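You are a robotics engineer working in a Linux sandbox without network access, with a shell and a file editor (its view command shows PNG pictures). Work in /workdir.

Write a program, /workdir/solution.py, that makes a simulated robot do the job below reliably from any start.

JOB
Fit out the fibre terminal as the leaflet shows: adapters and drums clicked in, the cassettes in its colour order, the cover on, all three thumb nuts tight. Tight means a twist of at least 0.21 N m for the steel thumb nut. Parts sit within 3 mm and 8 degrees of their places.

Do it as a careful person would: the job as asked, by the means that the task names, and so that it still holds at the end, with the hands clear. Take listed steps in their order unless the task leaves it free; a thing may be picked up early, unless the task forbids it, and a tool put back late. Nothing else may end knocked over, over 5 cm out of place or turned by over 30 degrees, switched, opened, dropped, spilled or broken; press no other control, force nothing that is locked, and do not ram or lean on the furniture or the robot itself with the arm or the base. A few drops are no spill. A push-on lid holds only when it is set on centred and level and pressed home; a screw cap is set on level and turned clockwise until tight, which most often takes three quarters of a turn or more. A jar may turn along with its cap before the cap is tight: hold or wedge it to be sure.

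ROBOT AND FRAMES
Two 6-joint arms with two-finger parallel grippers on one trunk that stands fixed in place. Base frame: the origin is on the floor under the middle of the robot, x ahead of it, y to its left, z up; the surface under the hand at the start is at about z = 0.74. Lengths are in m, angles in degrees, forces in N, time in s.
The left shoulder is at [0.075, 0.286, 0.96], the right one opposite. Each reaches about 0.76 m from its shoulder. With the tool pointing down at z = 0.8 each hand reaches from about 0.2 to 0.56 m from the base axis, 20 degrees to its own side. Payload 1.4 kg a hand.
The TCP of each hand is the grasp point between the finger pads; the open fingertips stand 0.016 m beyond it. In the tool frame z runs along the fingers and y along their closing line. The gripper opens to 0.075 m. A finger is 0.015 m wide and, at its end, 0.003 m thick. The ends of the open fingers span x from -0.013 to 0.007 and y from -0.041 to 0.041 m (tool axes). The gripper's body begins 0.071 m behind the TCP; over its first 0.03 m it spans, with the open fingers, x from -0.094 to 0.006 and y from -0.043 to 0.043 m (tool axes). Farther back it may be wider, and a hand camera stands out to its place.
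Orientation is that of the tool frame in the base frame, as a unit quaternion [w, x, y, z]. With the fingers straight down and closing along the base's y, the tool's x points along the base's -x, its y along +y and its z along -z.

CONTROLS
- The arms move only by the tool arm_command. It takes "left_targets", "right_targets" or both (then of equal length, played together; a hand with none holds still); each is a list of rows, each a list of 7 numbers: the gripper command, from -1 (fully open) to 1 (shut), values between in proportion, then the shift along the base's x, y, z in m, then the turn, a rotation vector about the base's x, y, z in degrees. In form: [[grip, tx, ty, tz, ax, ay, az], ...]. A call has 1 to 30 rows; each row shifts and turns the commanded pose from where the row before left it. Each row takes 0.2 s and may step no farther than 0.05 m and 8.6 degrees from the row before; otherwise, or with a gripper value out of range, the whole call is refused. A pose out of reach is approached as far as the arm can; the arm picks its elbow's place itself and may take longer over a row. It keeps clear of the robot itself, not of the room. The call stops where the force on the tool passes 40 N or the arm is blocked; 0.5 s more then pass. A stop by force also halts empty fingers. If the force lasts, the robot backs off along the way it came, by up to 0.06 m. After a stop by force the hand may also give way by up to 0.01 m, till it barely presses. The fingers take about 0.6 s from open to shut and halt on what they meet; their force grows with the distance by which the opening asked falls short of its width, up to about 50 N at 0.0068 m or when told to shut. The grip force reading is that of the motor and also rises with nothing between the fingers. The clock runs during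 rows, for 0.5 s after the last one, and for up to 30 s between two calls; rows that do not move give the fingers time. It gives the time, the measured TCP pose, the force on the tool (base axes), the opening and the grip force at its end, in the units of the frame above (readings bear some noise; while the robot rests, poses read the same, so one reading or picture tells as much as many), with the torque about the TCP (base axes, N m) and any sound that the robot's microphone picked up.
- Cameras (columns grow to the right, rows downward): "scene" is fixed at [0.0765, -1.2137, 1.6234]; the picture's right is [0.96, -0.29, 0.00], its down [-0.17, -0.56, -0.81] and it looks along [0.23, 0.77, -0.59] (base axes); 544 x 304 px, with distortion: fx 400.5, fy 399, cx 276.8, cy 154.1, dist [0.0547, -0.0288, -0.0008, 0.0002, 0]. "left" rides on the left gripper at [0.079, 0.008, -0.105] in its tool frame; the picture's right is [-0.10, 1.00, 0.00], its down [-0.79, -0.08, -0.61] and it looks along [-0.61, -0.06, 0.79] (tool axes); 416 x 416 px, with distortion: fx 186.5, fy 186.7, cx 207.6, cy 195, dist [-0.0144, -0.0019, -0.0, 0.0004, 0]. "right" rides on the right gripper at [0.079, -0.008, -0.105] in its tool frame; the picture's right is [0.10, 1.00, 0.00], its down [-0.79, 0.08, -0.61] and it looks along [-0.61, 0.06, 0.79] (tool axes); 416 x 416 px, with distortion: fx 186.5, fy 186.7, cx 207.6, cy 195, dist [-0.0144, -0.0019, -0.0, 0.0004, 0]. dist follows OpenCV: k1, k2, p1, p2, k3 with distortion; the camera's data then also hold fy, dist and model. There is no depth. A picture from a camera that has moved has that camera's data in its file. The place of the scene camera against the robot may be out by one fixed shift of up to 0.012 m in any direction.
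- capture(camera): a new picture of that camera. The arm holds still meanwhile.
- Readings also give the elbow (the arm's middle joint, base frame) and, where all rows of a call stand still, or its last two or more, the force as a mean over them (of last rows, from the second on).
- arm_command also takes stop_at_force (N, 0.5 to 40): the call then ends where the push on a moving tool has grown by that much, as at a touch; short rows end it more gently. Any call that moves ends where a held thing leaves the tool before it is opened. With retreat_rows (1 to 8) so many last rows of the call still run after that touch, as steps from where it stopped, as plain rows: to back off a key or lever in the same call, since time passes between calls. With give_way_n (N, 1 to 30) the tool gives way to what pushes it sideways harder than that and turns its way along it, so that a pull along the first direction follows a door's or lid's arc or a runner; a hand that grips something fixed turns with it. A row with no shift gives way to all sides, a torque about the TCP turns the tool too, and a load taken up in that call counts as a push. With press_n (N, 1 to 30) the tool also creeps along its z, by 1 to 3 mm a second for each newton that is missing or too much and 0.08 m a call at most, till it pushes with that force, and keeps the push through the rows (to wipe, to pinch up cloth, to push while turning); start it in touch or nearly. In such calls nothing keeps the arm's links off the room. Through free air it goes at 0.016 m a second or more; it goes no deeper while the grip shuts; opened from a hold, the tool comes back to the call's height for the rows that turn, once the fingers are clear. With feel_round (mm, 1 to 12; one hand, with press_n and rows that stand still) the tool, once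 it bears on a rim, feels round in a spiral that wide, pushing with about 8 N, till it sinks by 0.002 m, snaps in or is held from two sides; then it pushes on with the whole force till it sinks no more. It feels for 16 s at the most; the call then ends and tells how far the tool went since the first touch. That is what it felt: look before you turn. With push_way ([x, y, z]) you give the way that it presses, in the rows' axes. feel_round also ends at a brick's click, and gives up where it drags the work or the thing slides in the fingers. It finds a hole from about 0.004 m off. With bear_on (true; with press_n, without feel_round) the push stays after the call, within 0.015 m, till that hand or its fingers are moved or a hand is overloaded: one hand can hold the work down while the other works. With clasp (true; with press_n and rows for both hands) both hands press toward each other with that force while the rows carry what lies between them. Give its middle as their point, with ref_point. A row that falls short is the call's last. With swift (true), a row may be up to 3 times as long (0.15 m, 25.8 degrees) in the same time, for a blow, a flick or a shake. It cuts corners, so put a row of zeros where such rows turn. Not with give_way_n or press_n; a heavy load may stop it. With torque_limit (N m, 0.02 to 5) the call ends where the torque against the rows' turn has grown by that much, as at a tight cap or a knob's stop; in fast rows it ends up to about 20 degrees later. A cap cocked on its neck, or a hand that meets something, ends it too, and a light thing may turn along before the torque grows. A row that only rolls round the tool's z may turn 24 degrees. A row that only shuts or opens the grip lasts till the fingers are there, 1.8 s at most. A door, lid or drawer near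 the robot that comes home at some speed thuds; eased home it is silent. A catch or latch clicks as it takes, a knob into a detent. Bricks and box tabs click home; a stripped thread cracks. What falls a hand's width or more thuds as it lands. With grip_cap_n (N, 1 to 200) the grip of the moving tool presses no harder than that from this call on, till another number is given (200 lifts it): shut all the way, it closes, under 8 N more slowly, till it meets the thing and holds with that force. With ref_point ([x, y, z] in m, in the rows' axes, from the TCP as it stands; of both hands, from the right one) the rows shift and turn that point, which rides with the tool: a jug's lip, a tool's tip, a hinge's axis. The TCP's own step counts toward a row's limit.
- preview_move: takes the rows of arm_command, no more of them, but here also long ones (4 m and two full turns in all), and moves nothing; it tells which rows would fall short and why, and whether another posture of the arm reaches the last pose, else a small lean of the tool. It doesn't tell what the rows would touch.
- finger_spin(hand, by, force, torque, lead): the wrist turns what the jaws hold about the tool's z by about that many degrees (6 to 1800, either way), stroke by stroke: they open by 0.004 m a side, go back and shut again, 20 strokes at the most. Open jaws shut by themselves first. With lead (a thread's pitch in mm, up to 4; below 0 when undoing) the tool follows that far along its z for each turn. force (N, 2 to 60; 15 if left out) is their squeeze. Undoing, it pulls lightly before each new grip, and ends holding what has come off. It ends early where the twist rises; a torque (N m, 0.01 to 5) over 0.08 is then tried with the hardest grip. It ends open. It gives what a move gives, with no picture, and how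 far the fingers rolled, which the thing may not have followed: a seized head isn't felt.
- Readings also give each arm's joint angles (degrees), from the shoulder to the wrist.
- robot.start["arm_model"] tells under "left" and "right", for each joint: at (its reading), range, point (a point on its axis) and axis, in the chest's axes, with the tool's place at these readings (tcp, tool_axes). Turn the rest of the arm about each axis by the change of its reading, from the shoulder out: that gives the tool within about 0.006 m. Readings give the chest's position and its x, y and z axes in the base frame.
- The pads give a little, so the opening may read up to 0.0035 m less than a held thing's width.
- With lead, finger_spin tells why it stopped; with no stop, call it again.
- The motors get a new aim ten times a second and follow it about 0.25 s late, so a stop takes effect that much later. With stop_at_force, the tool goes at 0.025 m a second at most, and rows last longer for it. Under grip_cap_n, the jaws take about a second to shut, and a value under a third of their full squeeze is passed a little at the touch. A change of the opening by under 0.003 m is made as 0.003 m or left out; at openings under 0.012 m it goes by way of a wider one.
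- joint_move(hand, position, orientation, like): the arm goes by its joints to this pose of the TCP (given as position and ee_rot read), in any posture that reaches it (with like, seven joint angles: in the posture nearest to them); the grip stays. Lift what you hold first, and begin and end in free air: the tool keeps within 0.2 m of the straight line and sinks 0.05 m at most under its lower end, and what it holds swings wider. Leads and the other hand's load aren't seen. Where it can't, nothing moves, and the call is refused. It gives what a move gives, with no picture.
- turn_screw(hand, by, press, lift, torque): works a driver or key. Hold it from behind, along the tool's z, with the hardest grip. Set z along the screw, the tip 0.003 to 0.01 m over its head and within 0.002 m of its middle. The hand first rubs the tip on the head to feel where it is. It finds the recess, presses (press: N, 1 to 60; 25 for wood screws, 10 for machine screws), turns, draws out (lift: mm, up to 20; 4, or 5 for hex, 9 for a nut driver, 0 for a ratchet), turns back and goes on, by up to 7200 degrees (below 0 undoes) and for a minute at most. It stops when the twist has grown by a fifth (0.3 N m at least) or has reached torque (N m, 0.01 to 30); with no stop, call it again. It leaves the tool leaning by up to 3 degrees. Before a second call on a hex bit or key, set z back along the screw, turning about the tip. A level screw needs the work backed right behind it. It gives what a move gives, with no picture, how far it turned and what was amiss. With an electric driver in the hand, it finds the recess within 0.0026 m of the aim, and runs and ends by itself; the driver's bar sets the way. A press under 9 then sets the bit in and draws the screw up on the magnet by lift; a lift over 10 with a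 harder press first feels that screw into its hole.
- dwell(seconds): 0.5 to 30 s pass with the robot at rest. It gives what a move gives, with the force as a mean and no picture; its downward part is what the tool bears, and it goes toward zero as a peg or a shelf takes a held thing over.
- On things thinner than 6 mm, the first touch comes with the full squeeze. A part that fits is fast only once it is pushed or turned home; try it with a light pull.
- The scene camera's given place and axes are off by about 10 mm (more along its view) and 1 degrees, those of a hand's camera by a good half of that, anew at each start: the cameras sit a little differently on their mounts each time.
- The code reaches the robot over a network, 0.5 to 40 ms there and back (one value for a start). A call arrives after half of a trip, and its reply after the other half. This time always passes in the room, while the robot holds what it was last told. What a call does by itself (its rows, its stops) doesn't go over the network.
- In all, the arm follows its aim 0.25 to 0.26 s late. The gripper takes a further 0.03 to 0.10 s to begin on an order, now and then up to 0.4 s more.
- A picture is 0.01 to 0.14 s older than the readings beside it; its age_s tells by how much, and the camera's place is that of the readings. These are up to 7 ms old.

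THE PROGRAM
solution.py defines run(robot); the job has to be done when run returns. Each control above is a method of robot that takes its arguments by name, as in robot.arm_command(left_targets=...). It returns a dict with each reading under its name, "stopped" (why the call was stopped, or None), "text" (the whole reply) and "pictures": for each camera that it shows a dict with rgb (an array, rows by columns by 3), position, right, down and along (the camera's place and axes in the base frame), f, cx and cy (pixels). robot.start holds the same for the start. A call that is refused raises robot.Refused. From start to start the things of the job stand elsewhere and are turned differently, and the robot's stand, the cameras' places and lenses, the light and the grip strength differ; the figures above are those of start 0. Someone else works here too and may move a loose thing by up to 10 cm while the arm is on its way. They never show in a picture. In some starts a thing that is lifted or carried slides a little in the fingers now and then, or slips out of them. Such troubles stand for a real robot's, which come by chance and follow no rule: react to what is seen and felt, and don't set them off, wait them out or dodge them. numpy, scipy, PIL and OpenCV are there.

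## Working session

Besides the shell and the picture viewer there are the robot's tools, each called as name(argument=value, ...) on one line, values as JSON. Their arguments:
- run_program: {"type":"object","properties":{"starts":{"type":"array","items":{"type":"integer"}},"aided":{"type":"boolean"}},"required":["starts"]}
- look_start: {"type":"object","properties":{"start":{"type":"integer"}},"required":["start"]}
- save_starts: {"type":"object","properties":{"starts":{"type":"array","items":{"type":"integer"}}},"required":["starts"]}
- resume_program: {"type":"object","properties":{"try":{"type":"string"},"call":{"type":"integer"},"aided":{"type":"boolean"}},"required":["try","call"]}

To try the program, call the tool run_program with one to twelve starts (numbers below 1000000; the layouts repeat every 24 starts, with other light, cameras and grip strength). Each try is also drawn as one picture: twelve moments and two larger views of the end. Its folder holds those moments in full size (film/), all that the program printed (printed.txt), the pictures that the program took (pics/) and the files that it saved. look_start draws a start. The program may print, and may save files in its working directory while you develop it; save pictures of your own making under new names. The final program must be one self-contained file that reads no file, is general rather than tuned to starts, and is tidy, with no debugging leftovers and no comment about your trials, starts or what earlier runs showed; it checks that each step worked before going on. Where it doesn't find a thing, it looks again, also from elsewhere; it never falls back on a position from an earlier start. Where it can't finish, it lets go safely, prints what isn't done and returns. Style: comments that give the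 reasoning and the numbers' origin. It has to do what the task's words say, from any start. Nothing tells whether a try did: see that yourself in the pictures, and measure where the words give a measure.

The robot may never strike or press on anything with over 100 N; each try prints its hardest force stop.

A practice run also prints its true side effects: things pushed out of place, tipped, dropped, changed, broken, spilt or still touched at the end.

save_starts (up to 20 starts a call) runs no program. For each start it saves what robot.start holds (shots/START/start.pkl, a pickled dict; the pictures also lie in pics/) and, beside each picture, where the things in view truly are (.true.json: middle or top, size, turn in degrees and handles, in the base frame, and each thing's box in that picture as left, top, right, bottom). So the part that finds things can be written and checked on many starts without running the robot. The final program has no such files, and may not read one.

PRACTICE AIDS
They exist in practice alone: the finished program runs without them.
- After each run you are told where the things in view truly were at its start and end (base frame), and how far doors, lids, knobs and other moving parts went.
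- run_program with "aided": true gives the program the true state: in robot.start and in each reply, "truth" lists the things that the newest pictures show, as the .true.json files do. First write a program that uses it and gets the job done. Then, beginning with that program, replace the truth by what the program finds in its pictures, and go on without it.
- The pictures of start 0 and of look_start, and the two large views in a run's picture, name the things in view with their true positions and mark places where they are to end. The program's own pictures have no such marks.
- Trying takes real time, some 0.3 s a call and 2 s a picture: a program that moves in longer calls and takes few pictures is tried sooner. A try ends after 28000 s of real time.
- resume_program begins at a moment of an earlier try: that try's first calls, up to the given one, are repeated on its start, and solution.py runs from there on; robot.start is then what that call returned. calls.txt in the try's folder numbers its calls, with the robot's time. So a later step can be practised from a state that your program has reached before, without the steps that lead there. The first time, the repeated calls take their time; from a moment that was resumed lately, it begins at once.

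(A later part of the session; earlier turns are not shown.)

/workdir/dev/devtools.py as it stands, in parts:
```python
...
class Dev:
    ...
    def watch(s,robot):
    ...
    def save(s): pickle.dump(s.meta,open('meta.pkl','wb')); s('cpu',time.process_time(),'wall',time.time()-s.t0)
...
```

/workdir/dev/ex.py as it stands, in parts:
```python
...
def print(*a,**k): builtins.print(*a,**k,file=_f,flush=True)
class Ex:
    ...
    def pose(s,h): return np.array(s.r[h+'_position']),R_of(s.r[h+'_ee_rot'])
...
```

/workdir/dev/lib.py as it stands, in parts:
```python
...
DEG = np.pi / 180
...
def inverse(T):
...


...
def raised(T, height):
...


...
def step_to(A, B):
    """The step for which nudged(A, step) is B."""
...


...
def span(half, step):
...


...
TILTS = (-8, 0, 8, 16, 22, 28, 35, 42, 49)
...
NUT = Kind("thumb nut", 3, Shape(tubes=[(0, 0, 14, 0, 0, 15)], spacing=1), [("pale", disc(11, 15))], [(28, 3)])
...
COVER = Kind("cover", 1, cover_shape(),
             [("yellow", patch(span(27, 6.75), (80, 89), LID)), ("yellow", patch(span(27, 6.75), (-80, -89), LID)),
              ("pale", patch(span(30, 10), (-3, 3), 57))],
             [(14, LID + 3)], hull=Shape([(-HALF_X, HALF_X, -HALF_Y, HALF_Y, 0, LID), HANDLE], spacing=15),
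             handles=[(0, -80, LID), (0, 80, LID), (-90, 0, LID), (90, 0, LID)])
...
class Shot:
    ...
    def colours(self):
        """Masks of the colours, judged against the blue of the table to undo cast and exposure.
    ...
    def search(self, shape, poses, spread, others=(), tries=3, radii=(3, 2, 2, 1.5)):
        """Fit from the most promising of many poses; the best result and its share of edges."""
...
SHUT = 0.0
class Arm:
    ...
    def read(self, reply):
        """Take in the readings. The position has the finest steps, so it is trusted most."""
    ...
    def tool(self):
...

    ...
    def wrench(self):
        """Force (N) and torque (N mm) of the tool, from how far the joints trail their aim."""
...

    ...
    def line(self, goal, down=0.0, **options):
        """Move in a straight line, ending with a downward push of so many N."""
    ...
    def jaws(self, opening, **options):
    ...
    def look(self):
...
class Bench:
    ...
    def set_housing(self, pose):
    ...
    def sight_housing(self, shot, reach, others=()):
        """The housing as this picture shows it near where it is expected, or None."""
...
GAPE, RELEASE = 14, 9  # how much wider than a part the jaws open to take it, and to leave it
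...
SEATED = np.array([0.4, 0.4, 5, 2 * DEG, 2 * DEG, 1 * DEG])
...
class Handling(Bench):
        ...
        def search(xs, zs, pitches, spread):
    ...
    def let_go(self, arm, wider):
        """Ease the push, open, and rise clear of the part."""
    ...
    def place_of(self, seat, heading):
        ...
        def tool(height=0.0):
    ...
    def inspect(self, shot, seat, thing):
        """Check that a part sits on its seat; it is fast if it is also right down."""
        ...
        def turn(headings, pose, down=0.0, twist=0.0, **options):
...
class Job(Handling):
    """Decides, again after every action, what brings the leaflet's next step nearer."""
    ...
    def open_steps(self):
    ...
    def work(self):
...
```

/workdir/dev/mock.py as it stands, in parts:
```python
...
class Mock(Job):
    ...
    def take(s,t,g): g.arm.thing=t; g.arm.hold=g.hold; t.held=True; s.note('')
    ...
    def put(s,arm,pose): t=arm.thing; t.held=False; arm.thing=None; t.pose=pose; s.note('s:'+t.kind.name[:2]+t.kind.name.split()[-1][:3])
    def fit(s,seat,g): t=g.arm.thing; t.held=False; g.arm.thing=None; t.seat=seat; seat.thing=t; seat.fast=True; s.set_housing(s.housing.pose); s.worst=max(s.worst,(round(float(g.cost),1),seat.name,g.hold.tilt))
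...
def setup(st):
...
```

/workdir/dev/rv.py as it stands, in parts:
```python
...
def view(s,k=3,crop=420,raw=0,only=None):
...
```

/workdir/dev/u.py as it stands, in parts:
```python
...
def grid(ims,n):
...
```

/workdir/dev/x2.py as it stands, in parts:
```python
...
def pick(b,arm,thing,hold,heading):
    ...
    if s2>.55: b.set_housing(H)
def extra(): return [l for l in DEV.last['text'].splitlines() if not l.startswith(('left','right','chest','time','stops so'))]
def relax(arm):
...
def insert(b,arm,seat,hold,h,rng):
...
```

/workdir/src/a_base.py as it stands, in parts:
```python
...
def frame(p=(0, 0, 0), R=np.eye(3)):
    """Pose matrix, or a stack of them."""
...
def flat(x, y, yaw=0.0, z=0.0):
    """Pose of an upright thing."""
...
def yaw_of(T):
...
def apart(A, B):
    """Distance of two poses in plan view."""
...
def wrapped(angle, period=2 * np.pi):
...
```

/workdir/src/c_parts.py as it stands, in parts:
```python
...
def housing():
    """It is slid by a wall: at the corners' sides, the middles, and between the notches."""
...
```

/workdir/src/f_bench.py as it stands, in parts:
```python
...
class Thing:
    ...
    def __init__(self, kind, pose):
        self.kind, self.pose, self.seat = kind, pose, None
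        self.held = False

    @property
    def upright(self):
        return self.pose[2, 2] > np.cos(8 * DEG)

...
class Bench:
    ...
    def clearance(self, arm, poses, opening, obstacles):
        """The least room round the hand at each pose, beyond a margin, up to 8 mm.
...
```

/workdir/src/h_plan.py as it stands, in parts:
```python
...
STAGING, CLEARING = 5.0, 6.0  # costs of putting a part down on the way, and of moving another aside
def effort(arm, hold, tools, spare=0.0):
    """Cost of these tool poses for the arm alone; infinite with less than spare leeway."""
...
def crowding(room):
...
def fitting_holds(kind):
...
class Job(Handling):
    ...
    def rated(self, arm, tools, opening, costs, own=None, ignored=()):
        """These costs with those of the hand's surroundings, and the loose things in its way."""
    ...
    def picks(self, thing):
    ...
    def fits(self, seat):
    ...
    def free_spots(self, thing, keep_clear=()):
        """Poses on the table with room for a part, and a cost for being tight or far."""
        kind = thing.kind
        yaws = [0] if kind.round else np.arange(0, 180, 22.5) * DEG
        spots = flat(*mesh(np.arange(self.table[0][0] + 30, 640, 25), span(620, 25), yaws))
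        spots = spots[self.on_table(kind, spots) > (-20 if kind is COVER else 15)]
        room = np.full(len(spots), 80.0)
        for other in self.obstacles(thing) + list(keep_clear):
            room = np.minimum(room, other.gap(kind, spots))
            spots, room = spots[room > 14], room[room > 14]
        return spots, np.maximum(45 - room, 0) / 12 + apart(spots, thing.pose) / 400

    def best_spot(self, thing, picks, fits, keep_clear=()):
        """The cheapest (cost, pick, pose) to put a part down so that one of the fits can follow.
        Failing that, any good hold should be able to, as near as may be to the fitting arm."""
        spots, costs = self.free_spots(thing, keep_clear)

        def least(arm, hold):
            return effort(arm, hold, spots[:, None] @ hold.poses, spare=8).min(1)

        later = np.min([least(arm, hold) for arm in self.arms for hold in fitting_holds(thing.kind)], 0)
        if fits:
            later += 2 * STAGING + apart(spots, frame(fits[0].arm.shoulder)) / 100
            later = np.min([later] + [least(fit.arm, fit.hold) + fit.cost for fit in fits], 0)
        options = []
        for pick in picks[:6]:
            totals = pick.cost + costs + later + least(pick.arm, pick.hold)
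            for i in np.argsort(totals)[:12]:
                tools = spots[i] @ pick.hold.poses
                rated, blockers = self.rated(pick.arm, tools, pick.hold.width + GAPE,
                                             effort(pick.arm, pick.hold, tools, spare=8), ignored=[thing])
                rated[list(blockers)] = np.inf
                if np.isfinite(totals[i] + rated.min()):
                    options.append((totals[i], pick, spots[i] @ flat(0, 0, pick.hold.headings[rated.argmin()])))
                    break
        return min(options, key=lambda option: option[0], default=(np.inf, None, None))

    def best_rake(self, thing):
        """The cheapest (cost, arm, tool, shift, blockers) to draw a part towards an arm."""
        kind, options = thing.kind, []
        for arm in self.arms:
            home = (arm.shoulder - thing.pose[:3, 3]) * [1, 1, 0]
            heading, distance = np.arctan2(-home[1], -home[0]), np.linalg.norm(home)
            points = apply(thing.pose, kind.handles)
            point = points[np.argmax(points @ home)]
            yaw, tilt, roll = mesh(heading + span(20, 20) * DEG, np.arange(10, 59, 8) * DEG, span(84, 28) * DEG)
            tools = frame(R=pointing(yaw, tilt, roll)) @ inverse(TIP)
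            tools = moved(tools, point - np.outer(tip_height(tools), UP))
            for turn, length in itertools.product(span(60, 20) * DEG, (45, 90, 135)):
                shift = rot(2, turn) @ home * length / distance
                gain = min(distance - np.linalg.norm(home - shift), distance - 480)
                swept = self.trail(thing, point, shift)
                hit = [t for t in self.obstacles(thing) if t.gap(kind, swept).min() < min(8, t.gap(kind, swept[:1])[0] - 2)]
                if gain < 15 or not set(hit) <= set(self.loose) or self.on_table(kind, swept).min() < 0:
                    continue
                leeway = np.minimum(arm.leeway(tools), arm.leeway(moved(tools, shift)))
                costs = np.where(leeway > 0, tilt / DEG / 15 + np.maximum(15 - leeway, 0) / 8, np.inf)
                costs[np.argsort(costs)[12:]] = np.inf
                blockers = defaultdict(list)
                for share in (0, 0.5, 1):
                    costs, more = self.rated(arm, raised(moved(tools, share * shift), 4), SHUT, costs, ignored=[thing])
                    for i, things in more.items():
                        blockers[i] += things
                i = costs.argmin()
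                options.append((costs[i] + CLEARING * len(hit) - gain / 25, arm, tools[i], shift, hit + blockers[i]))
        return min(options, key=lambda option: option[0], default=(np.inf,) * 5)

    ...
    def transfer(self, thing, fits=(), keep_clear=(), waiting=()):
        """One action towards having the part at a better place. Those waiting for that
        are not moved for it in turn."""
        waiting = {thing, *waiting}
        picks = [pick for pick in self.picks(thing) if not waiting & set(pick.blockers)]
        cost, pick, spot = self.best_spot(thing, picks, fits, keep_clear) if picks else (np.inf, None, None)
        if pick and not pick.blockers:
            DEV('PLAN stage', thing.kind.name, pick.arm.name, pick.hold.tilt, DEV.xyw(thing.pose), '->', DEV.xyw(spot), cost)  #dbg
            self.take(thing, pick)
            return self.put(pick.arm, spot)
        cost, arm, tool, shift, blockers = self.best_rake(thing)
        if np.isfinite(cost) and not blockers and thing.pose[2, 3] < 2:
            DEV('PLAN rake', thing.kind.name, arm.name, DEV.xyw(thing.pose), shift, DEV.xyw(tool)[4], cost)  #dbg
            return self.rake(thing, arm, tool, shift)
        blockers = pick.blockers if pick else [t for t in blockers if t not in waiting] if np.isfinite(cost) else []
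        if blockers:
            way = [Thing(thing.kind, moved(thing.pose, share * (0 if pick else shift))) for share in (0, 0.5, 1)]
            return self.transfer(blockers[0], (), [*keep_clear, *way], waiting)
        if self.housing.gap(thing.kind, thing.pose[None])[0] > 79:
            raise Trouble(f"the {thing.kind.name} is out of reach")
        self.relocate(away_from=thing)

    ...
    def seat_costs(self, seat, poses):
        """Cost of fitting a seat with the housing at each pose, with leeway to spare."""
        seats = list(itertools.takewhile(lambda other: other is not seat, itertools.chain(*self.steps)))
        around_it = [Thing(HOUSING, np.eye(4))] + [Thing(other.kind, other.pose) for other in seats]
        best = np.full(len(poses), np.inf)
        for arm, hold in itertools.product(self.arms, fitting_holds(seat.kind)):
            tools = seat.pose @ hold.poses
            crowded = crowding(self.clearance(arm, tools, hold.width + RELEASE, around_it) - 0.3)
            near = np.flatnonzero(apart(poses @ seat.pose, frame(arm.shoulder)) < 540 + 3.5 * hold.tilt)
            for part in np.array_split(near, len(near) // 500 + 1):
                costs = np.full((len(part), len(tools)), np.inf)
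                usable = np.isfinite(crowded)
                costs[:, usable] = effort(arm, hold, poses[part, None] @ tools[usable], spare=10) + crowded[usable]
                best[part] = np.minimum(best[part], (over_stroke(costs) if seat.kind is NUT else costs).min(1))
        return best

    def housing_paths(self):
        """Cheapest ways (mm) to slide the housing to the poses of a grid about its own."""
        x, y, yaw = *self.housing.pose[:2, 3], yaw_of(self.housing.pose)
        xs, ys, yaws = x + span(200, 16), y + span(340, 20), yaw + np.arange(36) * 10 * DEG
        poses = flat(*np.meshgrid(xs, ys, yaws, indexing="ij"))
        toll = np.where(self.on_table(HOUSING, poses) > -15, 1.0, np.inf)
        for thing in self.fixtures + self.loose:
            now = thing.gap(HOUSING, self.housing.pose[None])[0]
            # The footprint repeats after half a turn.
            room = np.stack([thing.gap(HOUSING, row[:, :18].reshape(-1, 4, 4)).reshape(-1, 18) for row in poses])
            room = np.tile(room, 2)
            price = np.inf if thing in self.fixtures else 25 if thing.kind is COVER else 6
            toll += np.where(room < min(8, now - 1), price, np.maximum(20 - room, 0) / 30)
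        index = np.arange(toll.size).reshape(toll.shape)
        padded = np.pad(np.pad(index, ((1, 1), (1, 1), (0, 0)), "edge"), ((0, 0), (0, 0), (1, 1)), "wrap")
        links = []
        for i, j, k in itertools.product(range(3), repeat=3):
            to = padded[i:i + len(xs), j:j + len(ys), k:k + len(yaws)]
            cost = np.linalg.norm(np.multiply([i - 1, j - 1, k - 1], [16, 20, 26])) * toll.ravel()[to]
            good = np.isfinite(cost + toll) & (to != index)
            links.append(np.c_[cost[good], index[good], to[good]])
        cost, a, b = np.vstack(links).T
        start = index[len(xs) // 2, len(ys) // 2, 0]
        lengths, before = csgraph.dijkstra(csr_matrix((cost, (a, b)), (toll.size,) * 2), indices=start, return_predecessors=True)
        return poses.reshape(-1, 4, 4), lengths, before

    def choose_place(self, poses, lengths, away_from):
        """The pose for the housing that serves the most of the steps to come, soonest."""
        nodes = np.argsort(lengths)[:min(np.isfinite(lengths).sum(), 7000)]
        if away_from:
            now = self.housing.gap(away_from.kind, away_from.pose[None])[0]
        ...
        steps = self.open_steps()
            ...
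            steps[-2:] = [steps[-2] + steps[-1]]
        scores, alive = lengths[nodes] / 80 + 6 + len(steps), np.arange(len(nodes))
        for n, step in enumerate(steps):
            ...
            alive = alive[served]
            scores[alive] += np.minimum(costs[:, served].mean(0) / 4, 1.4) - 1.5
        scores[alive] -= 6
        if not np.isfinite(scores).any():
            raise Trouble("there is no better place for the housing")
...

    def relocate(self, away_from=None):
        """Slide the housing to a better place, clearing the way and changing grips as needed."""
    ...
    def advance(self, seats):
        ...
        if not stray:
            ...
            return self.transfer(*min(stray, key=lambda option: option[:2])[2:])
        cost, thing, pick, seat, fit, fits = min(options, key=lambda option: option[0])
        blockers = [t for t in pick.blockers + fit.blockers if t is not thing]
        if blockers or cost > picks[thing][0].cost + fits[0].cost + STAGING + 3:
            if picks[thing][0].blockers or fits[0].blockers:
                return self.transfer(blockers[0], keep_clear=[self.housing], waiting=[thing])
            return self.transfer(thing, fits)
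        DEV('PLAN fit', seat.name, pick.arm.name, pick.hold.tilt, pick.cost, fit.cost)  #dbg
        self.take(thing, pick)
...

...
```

```bash
cd /workdir; export OMP_NUM_THREADS=1 OPENBLAS_NUM_THREADS=1; python - <<'E'
p='/workdir/src/h_plan.py'; s=open(p).read()
a=s.index('    def best_spot'); b=s.index('    def best_rake')
s=s[:a]+'''    def best_spot(self, thing, picks, fits, keep_clear=()):
        """The cheapest (cost, pick, pose) to put a part down so that one of the fits can follow.
        Failing that, any good hold should be able to, as near as may be to the fitting arm."""
        spots, base = self.free_spots(thing, keep_clear)
        detour = 2 * STAGING + apart(spots, frame(fits[0].arm.shoulder)) / 100 if fits else 0 * base
        nexts = [(fit.arm, fit.hold, fit.cost + 0 * base) for fit in fits]
        nexts += [(arm, hold, detour) for arm in self.arms for hold in fitting_holds(thing.kind)[1::2]]
        efforts, checked = {}, {}

        def hoped(arm, hold):
            if (arm, hold) not in efforts:
                efforts[arm, hold] = effort(arm, hold, spots[:, None] @ hold.poses, spare=8)
            return efforts[arm, hold].min(1)

        def actual(arm, hold, i):
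            if (arm, hold, i) not in checked:
                costs, blockers = self.rated(arm, spots[i] @ hold.poses, hold.width + GAPE + 4, efforts[arm, hold][i], ignored=[thing])
                costs[list(blockers)] = np.inf
                checked[arm, hold, i] = costs.min(), hold.headings[costs.argmin()]
            return checked[arm, hold, i]

        # Reach alone gives a least cost for all at once; the room for the hand is checked from the best on.
        firsts = np.array([pick.cost + base + hoped(pick.arm, pick.hold) for pick in picks])
        seconds = np.array([extra + hoped(arm, hold) for arm, hold, extra in nexts])
        best = (np.inf, None, None)
        for _ in range(600 if len(spots) else 0):
            totals = firsts.min(0) + seconds.min(0)
            i = totals.argmin()
            if totals[i] >= best[0] - 0.3:
                break
            a, b = firsts[:, i].argmin(), seconds[:, i].argmin()
            cost, heading = actual(picks[a].arm, picks[a].hold, i)
            firsts[a, i] = picks[a].cost + base[i] + cost
            seconds[b, i] = nexts[b][2][i] + actual(*nexts[b][:2], i)[0]
            if firsts[a, i] + seconds[b, i] < best[0]:
                best = (firsts[a, i] + seconds[b, i], picks[a], spots[i] @ flat(0, 0, heading))
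        return best

'''+s[b:]
a=s.index('        cost, thing, pick, seat, fit, fits = min(options'); b=s.index("        DEV('PLAN fit'")
s=s[:a]+'''        cost, thing, pick, seat, fit, fits = min(options, key=lambda option: option[0])
        if cost > 7 and self.best_spot(thing, picks[thing], fits)[0] + STAGING < cost:
            return self.transfer(thing, fits)
        blockers = pick.blockers + fit.blockers
        if set(blockers) - {thing}:
            return self.transfer((set(blockers) - {thing}).pop(), keep_clear=[self.housing, thing], waiting=[thing])
'''+s[b:]
s=s.replace('''            cost = np.linalg.norm(np.multiply([i - 1, j - 1, k - 1], [16, 20, 26])) * toll.ravel()[to]
''','''            cost = (1 + np.linalg.norm(np.multiply([i - 1, j - 1, k - 1], [16, 20, 26]))) * toll.ravel()[to]
''')
open(p,'w').write(s)
E
./build; cd dev; (timeout 550 python mock.py 99 101 7 12 > o1.txt 2>&1 & timeout 550 python mock.py 9 23 1 13 > o2.txt 2>&1; wait); cat o1.txt o2.txt | cut -c1-330
```

```text
99 15s s:grada s:spspl r:orcas r:blcas s:blcas s:orcas r:brcas H51/0 (6.4, 'splitter', 28) [] 
101 12s H51/50 r:orcas s:drdru r:brcas s:drdru (5.0, 'splitter', 28) [] 
7 11s s:thnut H38/0 s:grada s:thnut H51/-20 s:spspl s:spspl s:spspl s:spspl s:spspl s:spspl s:spspl s:spspl s:spspl s:spspl s:spspl s:spspl s:spspl s:spspl s:spspl s:spspl s:spspl s:spspl s:spspl s:spspl s:spspl s:spspl s:spspl s:spspl (4.7, 'adapter 4', 35) ['splitter'] 
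12 23s H26/0 s:blcas r:orcas s:grcas r:orcas s:orcas s:grcas r:brcas s:brcas H141/80 H26/10 s:cacap s:grgro s:thnut r:cocov s:cocov s:cocov s:cocov s:cocov s:cocov s:cocov s:cocov s:cocov s:cocov s:cocov s:cocov s:cocov s:cocov s:cocov s:cocov s:cocov s:cocov s:cocov (5.6, 'brown cassette', 35) ['cover'] 
9 11s s:thnut H75/-30 s:grada s:grada s:grada s:grada s:grada s:grada s:grada s:grada s:grada s:grada s:grada s:grada s:grada s:grada s:grada s:grada s:grada s:grada s:grada s:grada s:grada s:grada s:grada s:grada s:grada (3.0, 'adapter 4', 35) ['adapter 5'] 
23 15s s:grada r:cocov s:grgro s:thnut r:cocov s:grgro r:cocov s:cocov H77/-20 s:spspl s:spspl s:spspl s:spspl s:spspl s:spspl s:spspl s:spspl s:spspl s:spspl s:spspl s:spspl s:spspl s:spspl s:spspl s:spspl s:spspl s:spspl s:spspl s:spspl s:spspl s:spspl s:spspl s:sp (2.8, 'adapter 5', 28) ['splitter'] 
1 17s s:thnut H51/50 H77/40 s:spspl r:orcas r:brcas s:drdru r:drdru s:drdru s:cocov H26/-60 (5.0, 'right cover nut', 16) [] 
13 21s H52/10 r:orcas r:orcas s:orcas H62/90 r:blcas r:brcas s:cacap H161/-30 s:drdru s:grgro s:thnut H75/-30 s:cocov s:thnut (4.8, 'adapter 4', 35) [] 
```

```bash
cd /workdir/dev; export OMP_NUM_THREADS=1 OPENBLAS_NUM_THREADS=1; cat > t35.py <<'E'
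from mock import *
for st in [int(a) for a in sys.argv[1:]]:
    j=setup(st); DEV.f=io.StringIO(); j.work(); seat=j.open_steps()[0][0]; L=DEV.f.getvalue().splitlines(); print(st,seat.name,DEV.xyw(j.housing.pose)[:3]); print(*L[-3:],sep='\n')
    print([(g.arm.name,g.hold.tilt,round(float(g.cost),1),len(g.blockers)) for g in j.fits(seat)])
E
python t35.py 7 9 12
```

```text
7 splitter [ 567  -50 -111]
[0s p-1] PLAN stage splitter left 8 [446 300   0   0   0] -> [446 300   0   0   0] 17.93
[0s p-1] PLAN stage splitter left 8 [446 300   0   0   0] -> [446 300   0   0   0] 17.93
[0s p-1] PLAN stage splitter left 8 [446 300   0   0   0] -> [446 300   0   0   0] 17.93
[('right', 22, 3.8, 0), ('right', 28, 5.2, 0)]
9 adapter 5 [510 -47  60]
[0s p-1] PLAN stage green adapter left 8 [370 350   0   0   0] -> [370 350   0   0   0] 18.07
[0s p-1] PLAN stage green adapter left 8 [370 350   0   0   0] -> [370 350   0   0   0] 18.07
[0s p-1] PLAN stage green adapter left 8 [370 350   0   0   0] -> [370 350   0   0   0] 18.07
[('right', 35, 3.7, 0)]
12 cover [519 179 -86]
[0s p-1] PLAN stage cover right 8 [ 467 -350  -23    0    0] -> [ 467 -350  -23    0    0] 20.88
[0s p-1] PLAN stage cover right 8 [ 467 -350  -23    0    0] -> [ 467 -350  -23    0    0] 20.88
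[0s p-1] PLAN stage cover right 8 [ 467 -350  -23    0    0] -> [ 467 -350  -23    0    0] 20.88
[('left', 8, 0.6, 0), ('left', 0, 1.4, 0), ('left', 16, 1.4, 0), ('left', 22, 2.0, 0), ('left', -8, 2.4, 0), ('left', 28, 2.6, 0), ('left', 35, 3.3, 0)]
```

```bash
cd /workdir; export OMP_NUM_THREADS=1 OPENBLAS_NUM_THREADS=1; python - <<'E'
p='/workdir/src/h_plan.py'; s=open(p).read()
a=s.index('        """The cheapest (cost, pick, pose)'); b=s.index('        efforts, checked = {}, {}')
s=s[:a]+'''        """The cheapest (cost, pick, pose) to put a part down so that one of the fits can follow, or
        at least so that their arm can fetch it. Without fits, either arm should be able to."""
        spots, base = self.free_spots(thing, keep_clear)
        own = [fit.arm for fit in fits] or self.arms
        nexts = [(fit.arm, fit.hold, fit.cost) for fit in fits]
        nexts += [(arm, hold, 2 * STAGING * bool(fits)) for arm in set(own) for hold in thing.kind.holds[1:len(TILTS)]]
'''+s[b:]
s=s.replace("seconds[b, i] = nexts[b][2][i] + actual","seconds[b, i] = nexts[b][2] + actual")
s=s.replace('''        room = np.full(len(spots), 80.0)
''','''        for old in thing.former + [thing.pose] * (not thing.held):
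            spots = spots[(apart(spots, old) > 30) | (abs(wrapped(yaw_of(spots) - yaw_of(old), np.pi)) * (not kind.round) > 15 * DEG)]
        room = np.full(len(spots), 80.0)
''')
s=s.replace('''            self.take(thing, pick)
            return self.put(pick.arm, spot)
''','''            thing.former.append(thing.pose)
            self.take(thing, pick)
            return self.put(pick.arm, spot)
        if picks and not pick:
            return self.relocate(away_from=thing)
''')
s=s.replace('''        best = np.full(len(poses), np.inf)
        for arm, hold in itertools.product(self.arms, fitting_holds(seat.kind)):
            tools = seat.pose @ hold.poses
            crowded = crowding(self.clearance(arm, tools, hold.width + RELEASE, around_it) - 0.3)
''','''        best = np.full(len(poses), np.inf)
        for arm, hold in itertools.product(self.arms, fitting_holds(seat.kind)):
            tools = seat.pose @ hold.poses
            crowded = crowding(self.clearance(arm, tools, hold.width + RELEASE, around_it) - 0.3)
            # A part on the other arm's side has to be passed over, which for the cover takes much room.
            if all(t.pose[1, 3] * arm.side < -130 for t in self.loose if t.kind is seat.kind):
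                crowded += STAGING * (3 if seat.kind is COVER else 0.7)
''')
s=s.replace("scores[alive] += np.minimum(costs[:, served].mean(0) / 4, 1.4) - 1.5","scores[alive] += costs[:, served].mean(0) / 4 - 2")
s=s.replace("scores, alive = lengths[nodes] / 80 + 6 + len(steps), np.arange(len(nodes))","scores, alive = lengths[nodes] / 80, np.arange(len(nodes))")
s=s.replace("        scores[alive] -= 6\n","        scores[alive] -= 4\n")
open(p,'w').write(s)
p='/workdir/src/f_bench.py'; s=open(p).read()
s=s.replace('''        self.held = False

    @property
    def upright''','''        self.held = False
        self.former = []  # poses that it was moved away from

    @property
    def upright''')
open(p,'w').write(s)
E
./build; cd dev; (timeout 570 python mock.py 96 99 100 101 104 110 111 112 114 115 116 > o1.txt 2>&1 & timeout 570 python mock.py 1 2 7 9 12 13 17 23 118 > o2.txt 2>&1; wait); cat o1.txt o2.txt | cut -c1-260
```

```text
96 9s s:spspl s:orcas s:grcas s:brcas s:drdru (4.9, 'stack nut', 16) [] 
99 21s s:grada s:spspl r:orcas r:blcas s:blcas s:orcas r:brcas H52/0 (6.4, 'splitter', 28) [] 
100 13s s:grcas H51/10 s:orcas (4.8, 'brown cassette', 35) [] 
101 11s H62/60 r:orcas s:drdru r:brcas s:drdru s:thnut (5.0, 'splitter', 28) [] 
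104 5s s:spspl s:thnut H52/-10 s:thnut (6.5, 'splitter', 28) [] 
110 10s H62/-10 s:grcas r:brcas s:brcas s:thnut s:thnut (4.1, 'splitter', 35) [] 
111 9s s:spspl H62/30 s:brcas s:drdru (6.1, 'splitter', 28) [] 
112 13s s:blcas r:orcas s:orcas r:grcas s:grcas s:brcas H43/10 s:drdru s:thnut (5.0, 'splitter', 28) [] 
114 6s r:brcas s:thnut (5.3, 'brown cassette', 28) [] 
115 13s H48/0 r:orcas s:brcas (3.9, 'grommet 3', -8) [] 
116 13s s:spspl s:blcas s:orcas s:grcas r:brcas s:brcas H62/10 s:thnut (5.6, 'brown cassette', 35) [] 
1 13s s:thnut H43/70 H38/10 s:spspl r:orcas r:brcas r:drdru s:drdru H26/-80 (4.8, 'left drum', 28) [] 
2 22s s:grada H38/0 s:grada r:grcas s:grcas H43/70 s:cocov (4.8, 'right drum', 35) ['right cover nut'] {'the thumb nut is out of reach'}
7 66s s:thnut H38/0 s:grada s:thnut H51/-20 H16/0 (4.7, 'adapter 4', 35) ['splitter'] 
9 12s s:thnut H62/-60 s:grada r:orcas r:grcas r:orcas r:brcas H26/50 s:thnut (4.2, 'splitter', 35) [] 
12 43s H62/-10 r:orcas s:grcas r:orcas r:brcas H101/90 H26/10 s:cacap s:grgro s:thnut r:cocov (5.6, 'brown cassette', 35) ['cover'] 
13 16s H52/10 r:orcas r:orcas s:orcas H62/90 r:blcas r:brcas s:cacap H161/-30 s:drdru s:grgro s:thnut H88/-30 s:cocov s:thnut (4.8, 'adapter 4', 35) [] 
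17 13s s:blcas r:orcas r:grcas r:orcas s:drdru H38/-70 r:drdru s:drdru r:cocov s:thnut (5.8, 'orange cassette', 35) [] 
23 20s s:grada r:cocov s:grgro s:thnut r:cocov s:grgro r:cocov s:cocov H77/-20 H38/90 H89/20 r:blcas r:orcas r:orcas r:grcas r:orcas s:orcas r:brcas s:drdru H287/90 s:cocov s:thnut s:thnut (4.8, 'left cover nut', 16) [] 
118 7s s:spspl s:blcas r:orcas r:brcas s:brcas s:drdru (7.7, 'orange cassette', 35) [] 
```

```bash
cd /workdir; export OMP_NUM_THREADS=1 OPENBLAS_NUM_THREADS=1; cat > dev/x3.py <<'E'
from lib import *; import lib,traceback,os
N=int(os.getcwd().split('start')[-1].split('/')[0]) if 'start' in os.getcwd() else 0
A=[120,124,128,135,137,130]; SPIN=[124,130,139]; cnt=[N]
def tl(t): return t['things'] if isinstance(t,dict) else t or []
def extra(): return [l[:200] for l in DEV.last['text'].splitlines() if not l.startswith(('left','right','chest','time','stops so'))]
def nut(job,seat,grip,axis,headings,turn):
    arm,hold=grip.arm,grip.hold; thing=arm.thing; cnt[0]+=1; cap=(8,14,22)[cnt[0]%3]
    def st(tag):
        P=inverse(axis)@arm.tool@inverse(hold.pose)
        DEV(tag,'at',P[:3,3],round(yaw_of(P)/DEG,1),'lag',round(wrapped(yaw_of(P)-yaw_of(inverse(axis)@arm.goal@inverse(hold.pose)))/DEG,1),'w',arm.wrench[[0,1,2,5]],'m',arm.moment[2],arm.opening,extra())
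    def tr(): DEV('truth',[{k:v for k,v in t.items() if k not in('box','size')} for t in tl(DEV.truth) if 'nut' in t['name'] and np.hypot(*(np.array(t['centre'][:2])*1e3-axis[:2,3]))<30])
    def height():
        shot=arm.look(); H=job.sight_housing(shot,5)
        if H is not None:
            job.set_housing(H); S=job.place_of(seat,0); P,s=shot.search(NUT.shape,raised(S,span(5,1)[:,None]+4),SEATED); DEV.fit(shot,NUT.name,P,s,'nut'); DEV('height',DEV.six(step_to(S,P)),s)
        tr()
    DEV('NUT',seat.name,'cap',cap,'tilt',hold.tilt); st('start')
    if N in SPIN and hold.tilt==0:
        arm.line(arm.goal,3)
        for i in range(4):
            r=arm.robot.finger_spin(hand=arm.name,by=720,force=15,torque=.3,**({'lead':1} if N!=130 else {})); arm.read(r); st('spin'); height()
            if any(w in r['text'] for w in ('tight','twist','rose')) and i: break
        arm.aim,arm.goal,arm.in_step=arm.q,arm.tool,False
    else:
        pose=raised(inverse(axis@flat(0,0,grip.heading))@arm.tool,-1); hs=headings[headings<=grip.heading+1e-6]; arm.jaws(SHUT,grip_cap_n=cap); tight=0; total=0
        for stroke in range(16):
            for c in np.array_split(hs,max(1,len(hs)//6)):
                turn(c,pose,3 if stroke<2 else 1); st(f's{stroke}'); total+=len(c)*7.5
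                tight+=arm.wrench[5]<-170
                if tight>1: break
            turn(c[-1:],pose); arm.jaws(hold.width+12); DEV('total',total)
            if stroke%2==0 or tight>1: height()
            pose=raised(hold.pose,2); hs=headings
            if tight>1: break
            turn(headings[::-1],pose); arm.jaws(SHUT); st('regrip')
        back=headings[headings>=c[-1]][::-1]; back=back[:max(1,len(back)-3)]; turn(back,pose); arm.jaws(SHUT,grip_cap_n=200); st('hard')
        for tw in [200,300,300,400,400,400]+[550,700,900,1200]*(N%2):
            h=yaw_of(inverse(axis)@arm.tool@inverse(hold.pose)); turn([h],pose,8,tw); st(f'twist{tw}')
        h=yaw_of(inverse(axis)@arm.tool@inverse(hold.pose)); turn([h],pose); st('eased')
    job.let_go(arm,12); tr(); job.inspect(arm.look(),seat,thing); seat.fast=True
def run(robot):
    robot=DEV.watch(robot); DEV.nut=nut
    if N in SPIN: old=lib.fitting_holds; lib.fitting_holds=lambda k: [h for h in old(k) if k is not NUT or h.tilt==0]*(2 if k is NUT else 1)
    job=Job(robot); job.steps=job.steps[-2:] if N in A else job.steps[2:7]
    adv=job.advance
    def advance(s):
        if DEV.clock>520: raise KeyboardInterrupt
        adv(s)
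    job.advance=advance; lib.print=lambda *a: None
    try: job.work()
    except KeyboardInterrupt: pass
    except Exception: DEV(traceback.format_exc()); print('crash')
    DEV.save(); print([s.name for s in sum(job.open_steps(),[])])
E
cat > solution.py <<'E'
import sys; sys.path.insert(0,'/workdir/dev')
from x3 import run
E
```

```text
(no output)
```

run_program(starts=[120,139], aided=true)

```text
start 120: the program ran to its end; ended at 433 s after 330 calls; force stops 0; side effects: none; picture: runs/012_start120/film.png
truly, at the start (base frame, m): terminal housing middle [0.488, -0.126, 0.777], turned -92.0 degrees; splitter cartridge middle [0.274, 0.298, 0.746], turned -131.0 degrees; blue splice cassette middle [0.378, 0.112, 0.744], turned -78.0 degrees; orange splice cassette middle [0.603, 0.083, 0.744], turned -146.0 degrees; green splice cassette middle [0.406, 0.239, 0.744], turned -73.0 degrees; brown splice cassette middle [0.537, 0.223, 0.744], turned -63.0 degrees; desiccant capsule middle [0.259, -0.522, 0.755], turned -138.0 degrees; cable grommet middle [0.296, -0.338, 0.751], turned 178.0 degrees; cable grommet middle [0.354, -0.348, 0.751], turned 82.0 degrees; cable grommet middle [0.271, -0.285, 0.751], turned -99.0 degrees; clear cover middle [0.511, -0.419, 0.768], turned -94.0 degrees; single adapter middle [0.295, 0.033, 0.753], turned -90.0 degrees; twin adapter middle [0.294, 0.134, 0.753], turned -102.0 degrees; twin adapter middle [0.295, 0.078, 0.753], turned -90.0 degrees; twin adapter middle [0.295, -0.008, 0.753], turned -90.0 degrees; twin adapter middle [0.327, -0.141, 0.745], turned -104.0 degrees
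truly, at the end (base frame, m): terminal housing middle [0.488, -0.126, 0.777], turned -92.0 degrees; splitter cartridge middle [0.274, 0.298, 0.746], turned -131.0 degrees; blue splice cassette middle [0.378, 0.112, 0.744], turned -78.0 degrees; orange splice cassette middle [0.603, 0.083, 0.744], turned -146.0 degrees; green splice cassette middle [0.406, 0.239, 0.744], turned -73.0 degrees; brown splice cassette middle [0.537, 0.223, 0.744], turned -63.0 degrees; desiccant capsule middle [0.259, -0.522, 0.755], turned -138.0 degrees; cable grommet middle [0.296, -0.338, 0.751], turned 178.0 degrees; cable grommet middle [0.354, -0.348, 0.751], turned 82.0 degrees; cable grommet middle [0.271, -0.285, 0.751], turned -99.0 degrees; clear cover middle [0.489, -0.126, 0.803], turned 88.0 degrees; single adapter middle [0.295, 0.033, 0.753], turned -90.0 degrees; twin adapter middle [0.294, 0.134, 0.753], turned -102.0 degrees; twin adapter middle [0.295, 0.078, 0.753], turned -90.0 degrees; twin adapter middle [0.295, -0.008, 0.753], turned -90.0 degrees; twin adapter middle [0.327, -0.141, 0.745], turned -104.0 degrees
['left cover nut', 'right cover nut']

start 139: the program ran to its end; ended at 536 s after 248 calls; force stops 0; side effects: none; picture: runs/012_start139/film.png
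truly, at the start (base frame, m): terminal housing middle [0.525, 0.045, 0.777], turned -89.0 degrees; splitter cartridge middle [0.423, 0.239, 0.746], turned 114.0 degrees; blue splice cassette middle [0.521, 0.457, 0.744], turned 72.0 degrees; orange splice cassette middle [0.615, 0.249, 0.744], turned -98.0 degrees; green splice cassette middle [0.52, 0.274, 0.744], turned -87.0 degrees; brown splice cassette middle [0.765, 0.438, 0.744], turned -168.0 degrees; desiccant capsule middle [0.379, -0.391, 0.755], turned -14.0 degrees; cable grommet middle [0.315, -0.319, 0.751], turned -93.0 degrees; cable grommet middle [0.332, -0.365, 0.751], turned 162.0 degrees; cable grommet middle [0.51, -0.46, 0.751], turned 34.0 degrees; clear cover middle [0.555, -0.26, 0.768], turned -92.0 degrees; single adapter middle [0.345, 0.183, 0.753], turned -90.0 degrees; twin adapter middle [0.335, 0.33, 0.745], turned -76.0 degrees; twin adapter middle [0.345, 0.235, 0.753], turned -92.0 degrees; twin adapter middle [0.345, 0.142, 0.753], turned -90.0 degrees; twin adapter middle [0.343, 0.079, 0.753], turned -93.0 degrees
truly, at the end (base frame, m): terminal housing middle [0.516, 0.047, 0.777], turned -88.0 degrees; orange splice cassette middle [0.542, 0.403, 0.744], turned -98.0 degrees; green splice cassette middle [0.473, 0.527, 0.744], turned 22.0 degrees; brown splice cassette middle [0.765, 0.438, 0.744], turned -168.0 degrees; desiccant capsule middle [0.379, -0.391, 0.755], turned -14.0 degrees; cable grommet middle [0.315, -0.319, 0.751], turned -93.0 degrees; cable grommet middle [0.332, -0.365, 0.751], turned 162.0 degrees; cable grommet middle [0.51, -0.46, 0.751], turned 34.0 degrees; clear cover middle [0.555, -0.26, 0.768], turned -92.0 degrees; single adapter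 middle [0.345, 0.183, 0.753], turned -90.0 degrees; twin adapter middle [0.335, 0.33, 0.745], turned -76.0 degrees; twin adapter middle [0.345, 0.235, 0.753], turned -92.0 degrees; twin adapter middle [0.345, 0.142, 0.753], turned -90.0 degrees; twin adapter middle [0.343, 0.079, 0.753], turned -93.0 degrees; slack drum middle [0.383, 0.432, 0.751], turned -127.0 degrees; slack drum middle [0.414, 0.361, 0.751], turned -24.0 degrees
['orange cassette', 'green cassette', 'brown cassette', 'stack nut']
```

```bash
cd /workdir/runs; grep -v 'stock\|fit_arms' 012_start120/log.txt | sed -n '16,62p' | cut -c1-170; grep -c . 012_start120/log.txt; grep TROUBLE 012_start120/log.txt | cut -c1-100 | head -5; tail -1 012_start120/log.txt
```

```text
[61s p15] housing [ 0.9  0.7 -1.2 -0.2  0.2  0.1] 0.86
[92s p27] table [ 216 -707  856  493] strip [291  37  88   0   0] leaflet [ 753 -203  -87    0    0]
[92s p27] PLAN fit cover right 8 2.93 0.53
[122s p28] refind cover [-1.   0.7  0.   0.   0.  -0.1] 0.72
[127s p29] refind cover [-1.1  0.3  0.   0.   0.   0.6] 0.6
[133s p29] took cover error -0.17 13.8 [-0.6  0.  -0.1  0.   0.   0. ]
[134s p30] grip 13.8 [ 1.6 -0.  -0.8 -0.2 -0.5 -0.5] 0.59 free [-2.8 -0.2  3.8 -0.4  1.3 -0.6] 0.51
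[141s p31] grip 13.8 [ 0.2  0.  -0.2  0.1 -0.1  0.1] 0.63 free [ 0.2 -0.  -0.3  0.1 -0.1  0.1] 0.62
[141s p31] housing [-1.3 -0.4  1.2 -0.1  0.3  0.2] 0.75
[143s p32] grip 13.8 [ 0.1 -0.  -0.1  0.1 -0.   0. ] 0.62 free [ 0.1 -0.  -0.1  0.1 -0.   0. ] 0.63
[143s p32] housing [-0.3 -0.  -0.1  0.2 -0.   0. ] 0.73
[147s p32] landed [-0.7  2.5  1.8  1.   0.4 -0.1] entered 5.7
[147s p33] grip 13.8 [ 0.   0.   0.1 -0.  -0.1  0.1] 0.66 free [ 0.  -0.   0.1 -0.  -0.   0.1] 0.66
[147s p33] housing [ 0.3 -1.2 -0.9 -0.5 -0.2  0. ] 0.68
[147s p33] inside [-0.4  1.6  2.7  0.5  0.2 -0. ]
[150s p33] push 14 [ 0.3 -0.5 -1.3  0.4 -0.2 -0.1] [-6.8 -3.1 10.1] 
[154s p34] housing [ 0.8 -0.3  1.3  0.3  0.2 -0.1] 0.64
[154s p34] INSPECT cover [-0.3  1.  -0.2 -0.3 -0.1 -0.1] 0.7
[154s p34] PLAN fit right cover nut right 8 0.0 2.44
[160s p35] refind thumb nut [-3.  -0.1  0.   0.   0.   0. ] 0.61
[162s p36] refind thumb nut [ 0.9 -0.1  0.   0.   0.   0. ] 0.5
[167s p36] took thumb nut error 1.95 26.8 [-1.1  0.   0.1  0.   0.1  0. ]
[168s p37] grip 26.8 [-2.2  0.  -0.  -0.   1.6 -0. ] 0.54 free [ 11.5   0.4 -11.6  -0.1  -1.2   0. ] 0.68
[172s p38] grip 26.8 [-0.7  0.2  0.  -0.1  1.1 -0. ] 0.72 free [ 1.7  0.3 -2.2 -0.1  0.2 -0. ] 0.71
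[172s p38] housing [ 1.1 -0.5  0.7 -0.3 -0.7  0. ] 0.54
[172s p38] TROUBLE the housing is not where it was
[175s p39] grip 26.8 [-0.1  0.1 -0.  -0.   0.3 -0. ] 0.73 free [ 1.8  0.2 -1.7 -0.1 -0.7 -0. ] 0.76
[179s p40] refind thumb nut [-11.1   0.2   0.    0.    0.    0. ] 0.75
[182s p41] housing [1.1 1.5 0.8 1.6 1.8 0.1] 0.55
[189s p42] housing [ 0.2  1.2  1.6 -0.2 -0.5  0. ] 0.57
[189s p42] PLAN fit right cover nut right 8 0.03 2.44
[193s p43] refind thumb nut [0.2 0.  0.  0.  0.  0. ] 0.63
[195s p44] refind thumb nut [-1.   1.7  0.   0.   0.   0. ] 0.27
[195s p44] TROUBLE the thumb nut is not where it was
[197s p45] PLAN fit right cover nut right 8 0.03 2.44
[200s p46] refind thumb nut [ 1.9 -0.6  0.   0.   0.   0. ] 0.63
[201s p47] refind thumb nut [1.2 2.1 0.  0.  0.  0. ] 0.33
[201s p47] TROUBLE the thumb nut is not where it was
[203s p48] PLAN fit right cover nut right 8 0.02 2.44
[206s p49] refind thumb nut [-5.7 -1.5  0.   0.   0.   0. ] 0.63
[207s p50] refind thumb nut [0.7 0.1 0.  0.  0.  0. ] 0.33
[207s p50] TROUBLE the thumb nut is not where it was
[210s p51] PLAN fit right cover nut right 8 0.03 2.44
[213s p52] refind thumb nut [-4.1  4.8  0.   0.   0.   0. ] 0.69
[215s p53] refind thumb nut [ 2.6 -0.8  0.   0.   0.   0. ] 0.39
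[215s p53] TROUBLE the thumb nut is not where it was
[218s p54] PLAN fit right cover nut right 8 0.03 2.44
220
[172s p38] TROUBLE the housing is not where it was
[195s p44] TROUBLE the thumb nut is not where it was
[201s p47] TROUBLE the thumb nut is not where it was
[207s p50] TROUBLE the thumb nut is not where it was
[215s p53] TROUBLE the thumb nut is not where it was
[433s p127] cpu 97.72 wall 1085.16
```

```bash
cd /workdir/dev; export OMP_NUM_THREADS=1 OPENBLAS_NUM_THREADS=1; python rv.py 012_start120 36 37 38 44 47 k=3 crop=440 n=3; cp ../v/a.png ../v/b.png; python - <<'E'
from rv import *
ims=[view(shot('012_start120',i),3,440) for i in (37,44,47)]+[view(shot('012_start120',i),1,440,raw=1) for i in (38,41,34)]
save('a',grid(ims,3))
E
grep -v 'stock\|fit_arms' ../runs/012_start139/log.txt | sed -n '18,200p' | grep 'PLAN\|TROUB\|INSP\|slid\|raked\|landed' | cut -c1-150 | head -40
```

```text
[96s p27] PLAN fit blue cassette left 22 1.84 3.91
[144s p32] landed [-1.7 -3.9 41.5 -0.3  0.5  0.1] entered 37.4
[148s p34] TROUBLE the housing is not where it was
[167s p37] PLAN fit blue cassette left 22 2.04 3.04
[198s p42] landed [-1.  -1.1 31.5 -0.5  0.5  0.1] entered 37.4
[205s p44] INSPECT blue cassette [ 0.2 -0.   0.1  0.5 -0.1 -0.1] 0.81
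[205s p44] PLAN rake orange cassette left [607 245  82   0   0] [-18.5  41.    0. ] 170 -0.18
[212s p45] TROUBLE the orange cassette is not where it was
[218s p46] PLAN rake orange cassette left [608 246  82   0   0] [-18.6  41.    0. ] 170 -0.18
[222s p47] TROUBLE the orange cassette is not where it was
[229s p48] PLAN rake orange cassette left [609 246  82   0   0] [-18.6  41.    0. ] 170 -0.18
[234s p49] TROUBLE the orange cassette is not where it was
[242s p50] PLAN rake orange cassette left [608 247  82   0   0] [-18.7  41.    0. ] 170 -0.18
[247s p51] TROUBLE the orange cassette is not where it was
[253s p52] PLAN rake orange cassette left [608 245  82   0   0] [-18.5  41.    0. ] 170 -0.18
[258s p53] TROUBLE the orange cassette is not where it was
[267s p54] PLAN rake orange cassette left [609 245  82   0   0] [-18.5  41.    0. ] 170 -0.18
[274s p55] TROUBLE the orange cassette is not where it was
[280s p56] PLAN rake orange cassette left [608 247  82   0   0] [-18.7  40.9   0. ] 170 -0.18
[294s p57] raked orange cassette [-18.7  40.9   0. ] [-0.2 -0.6  0.2  0.2 -0.3 -0. ]
[298s p58] PLAN stage green cassette left 8 [513 269 -87   0   0] -> [466 525  23   0   0] 1.33
[324s p63] PLAN rake orange cassette left [592 282  82   0   0] [-63.6 119.1   0. ] 170 -1.42
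[341s p64] raked orange cassette [-63.6 119.1   0. ] [-0.1  0.4  0.9 -0.1  1.   0. ]
[345s p65] PLAN fit orange cassette left 16 1.38 4.85
[350s p66] TROUBLE the orange cassette is not where it was
[356s p67] PLAN fit orange cassette left 16 1.38 4.85
[361s p68] TROUBLE the orange cassette is not where it was
[368s p69] PLAN fit orange cassette left 16 1.38 4.85
[373s p70] TROUBLE the orange cassette is not where it was
[380s p71] PLAN fit orange cassette left 16 1.38 4.85
[384s p72] TROUBLE the orange cassette is not where it was
[391s p73] PLAN fit orange cassette left 16 1.38 4.85
[396s p74] TROUBLE the orange cassette is not where it was
[403s p75] PLAN fit orange cassette left 16 1.38 4.85
[408s p76] TROUBLE the orange cassette is not where it was
[416s p77] PLAN fit orange cassette left 16 1.38 4.85
[420s p78] TROUBLE the orange cassette is not where it was
[427s p79] PLAN fit orange cassette left 16 1.38 4.85
[432s p80] TROUBLE the orange cassette is not where it was
[438s p81] PLAN fit orange cassette left 16 1.38 4.85
```

View /workdir/v/a.png

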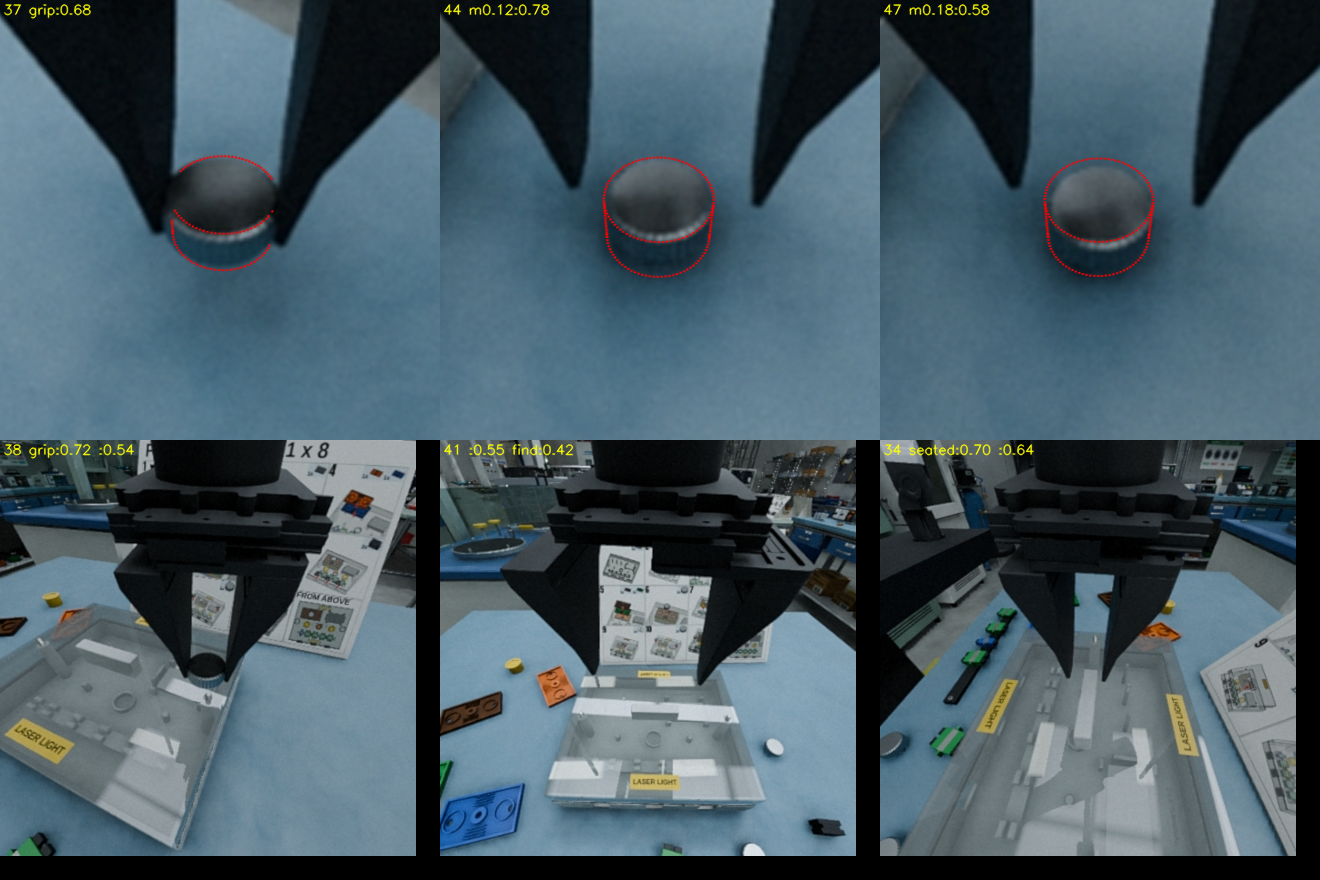

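```bash
cd /workdir/dev; export OMP_NUM_THREADS=1 OPENBLAS_NUM_THREADS=1; grep 'p3[2-4]\]\|p66\]\|p45\]' ../runs/012_start139/log.txt | cut -c1-150; cat > cm.py <<'E'
from rv import *
COL=dict(green=(0,200,0),blue=(0,0,255),yellow=(255,255,0),orange=(255,128,0),brown=(120,60,0),black=(0,0,0),pale=(255,255,255),table=(150,190,200))
def cmap(run,i):
    tc=np.log([160.,183,190])
    for k in range(max(0,i-6),i+1):
        s=shot(run,k); s.arm.table_colour=tc; s.colours; tc=s.arm.table_colour
    m=np.full(s.rgb.shape,128,'u1')
    for n,col in COL.items(): m[s.colours[n]]=col
    print(i,np.exp(tc)-10); return s,m
if __name__=='__main__':
    ims=[]
    for a in sys.argv[1:]:
        if '_' in a: run=a
        else: s,m=cmap(run,int(a)); ims+=[view(s,1,440),m]
    save('a',grid(ims,4))
E
python cm.py 012_start139 34 45 66 68
```

```text
[141s p32] grip 54.9 [ 0.1 -0.  -0.2  0.   0.1 -0. ] 0.78 free [ 0.3 -0.1 -0.4 -0.1  0.1 -0.1] 0.78
[141s p32] housing [ 0.8 -0.3  0.7  0.1  0.1 -0.2] 0.84
[144s p32] landed [-1.7 -3.9 41.5 -0.3  0.5  0.1] entered 37.4
[144s p33] grip 54.9 [ 0.2  0.  -0.1 -0.  -0.2 -0. ] 0.79 free [ 0.2 -0.  -0.1 -0.1 -0.2 -0. ] 0.79
[144s p33] housing [-0.7 -0.3 -1.3 -0.1  0.1  0.1] 0.85
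[144s p33] rested [-0.7 -3.6 42.6 -0.3  0.3  0.1]
[148s p33] wiggled [-1.5 -9.3 22.6 -1.7  0.8 -0.2]
[148s p34] grip 54.9 [-0.1 -0.   0.  -0.  -0.  -0. ] 0.75 free [-0.1 -0.   0.1 -0.1 -0.  -0. ] 0.76
[148s p34] housing [-0.8 -5.   0.7 -1.5 -0.6 -0.3] 0.51
[148s p34] TROUBLE the housing is not where it was
[212s p45] refind orange cassette [ 1.  -0.8  0.   0.   0.   0.2] 0.24
[212s p45] TROUBLE the orange cassette is not where it was
[350s p66] refind orange cassette [-1.4 -0.4  0.   0.   0.  -0.1] 0.35
[350s p66] TROUBLE the orange cassette is not where it was
34 [155.2 184.7 197.3]
45 [156.4 187.8 200.8]
66 [160.  192.9 206.5]
68 [156.3 188.3 201.6]
```

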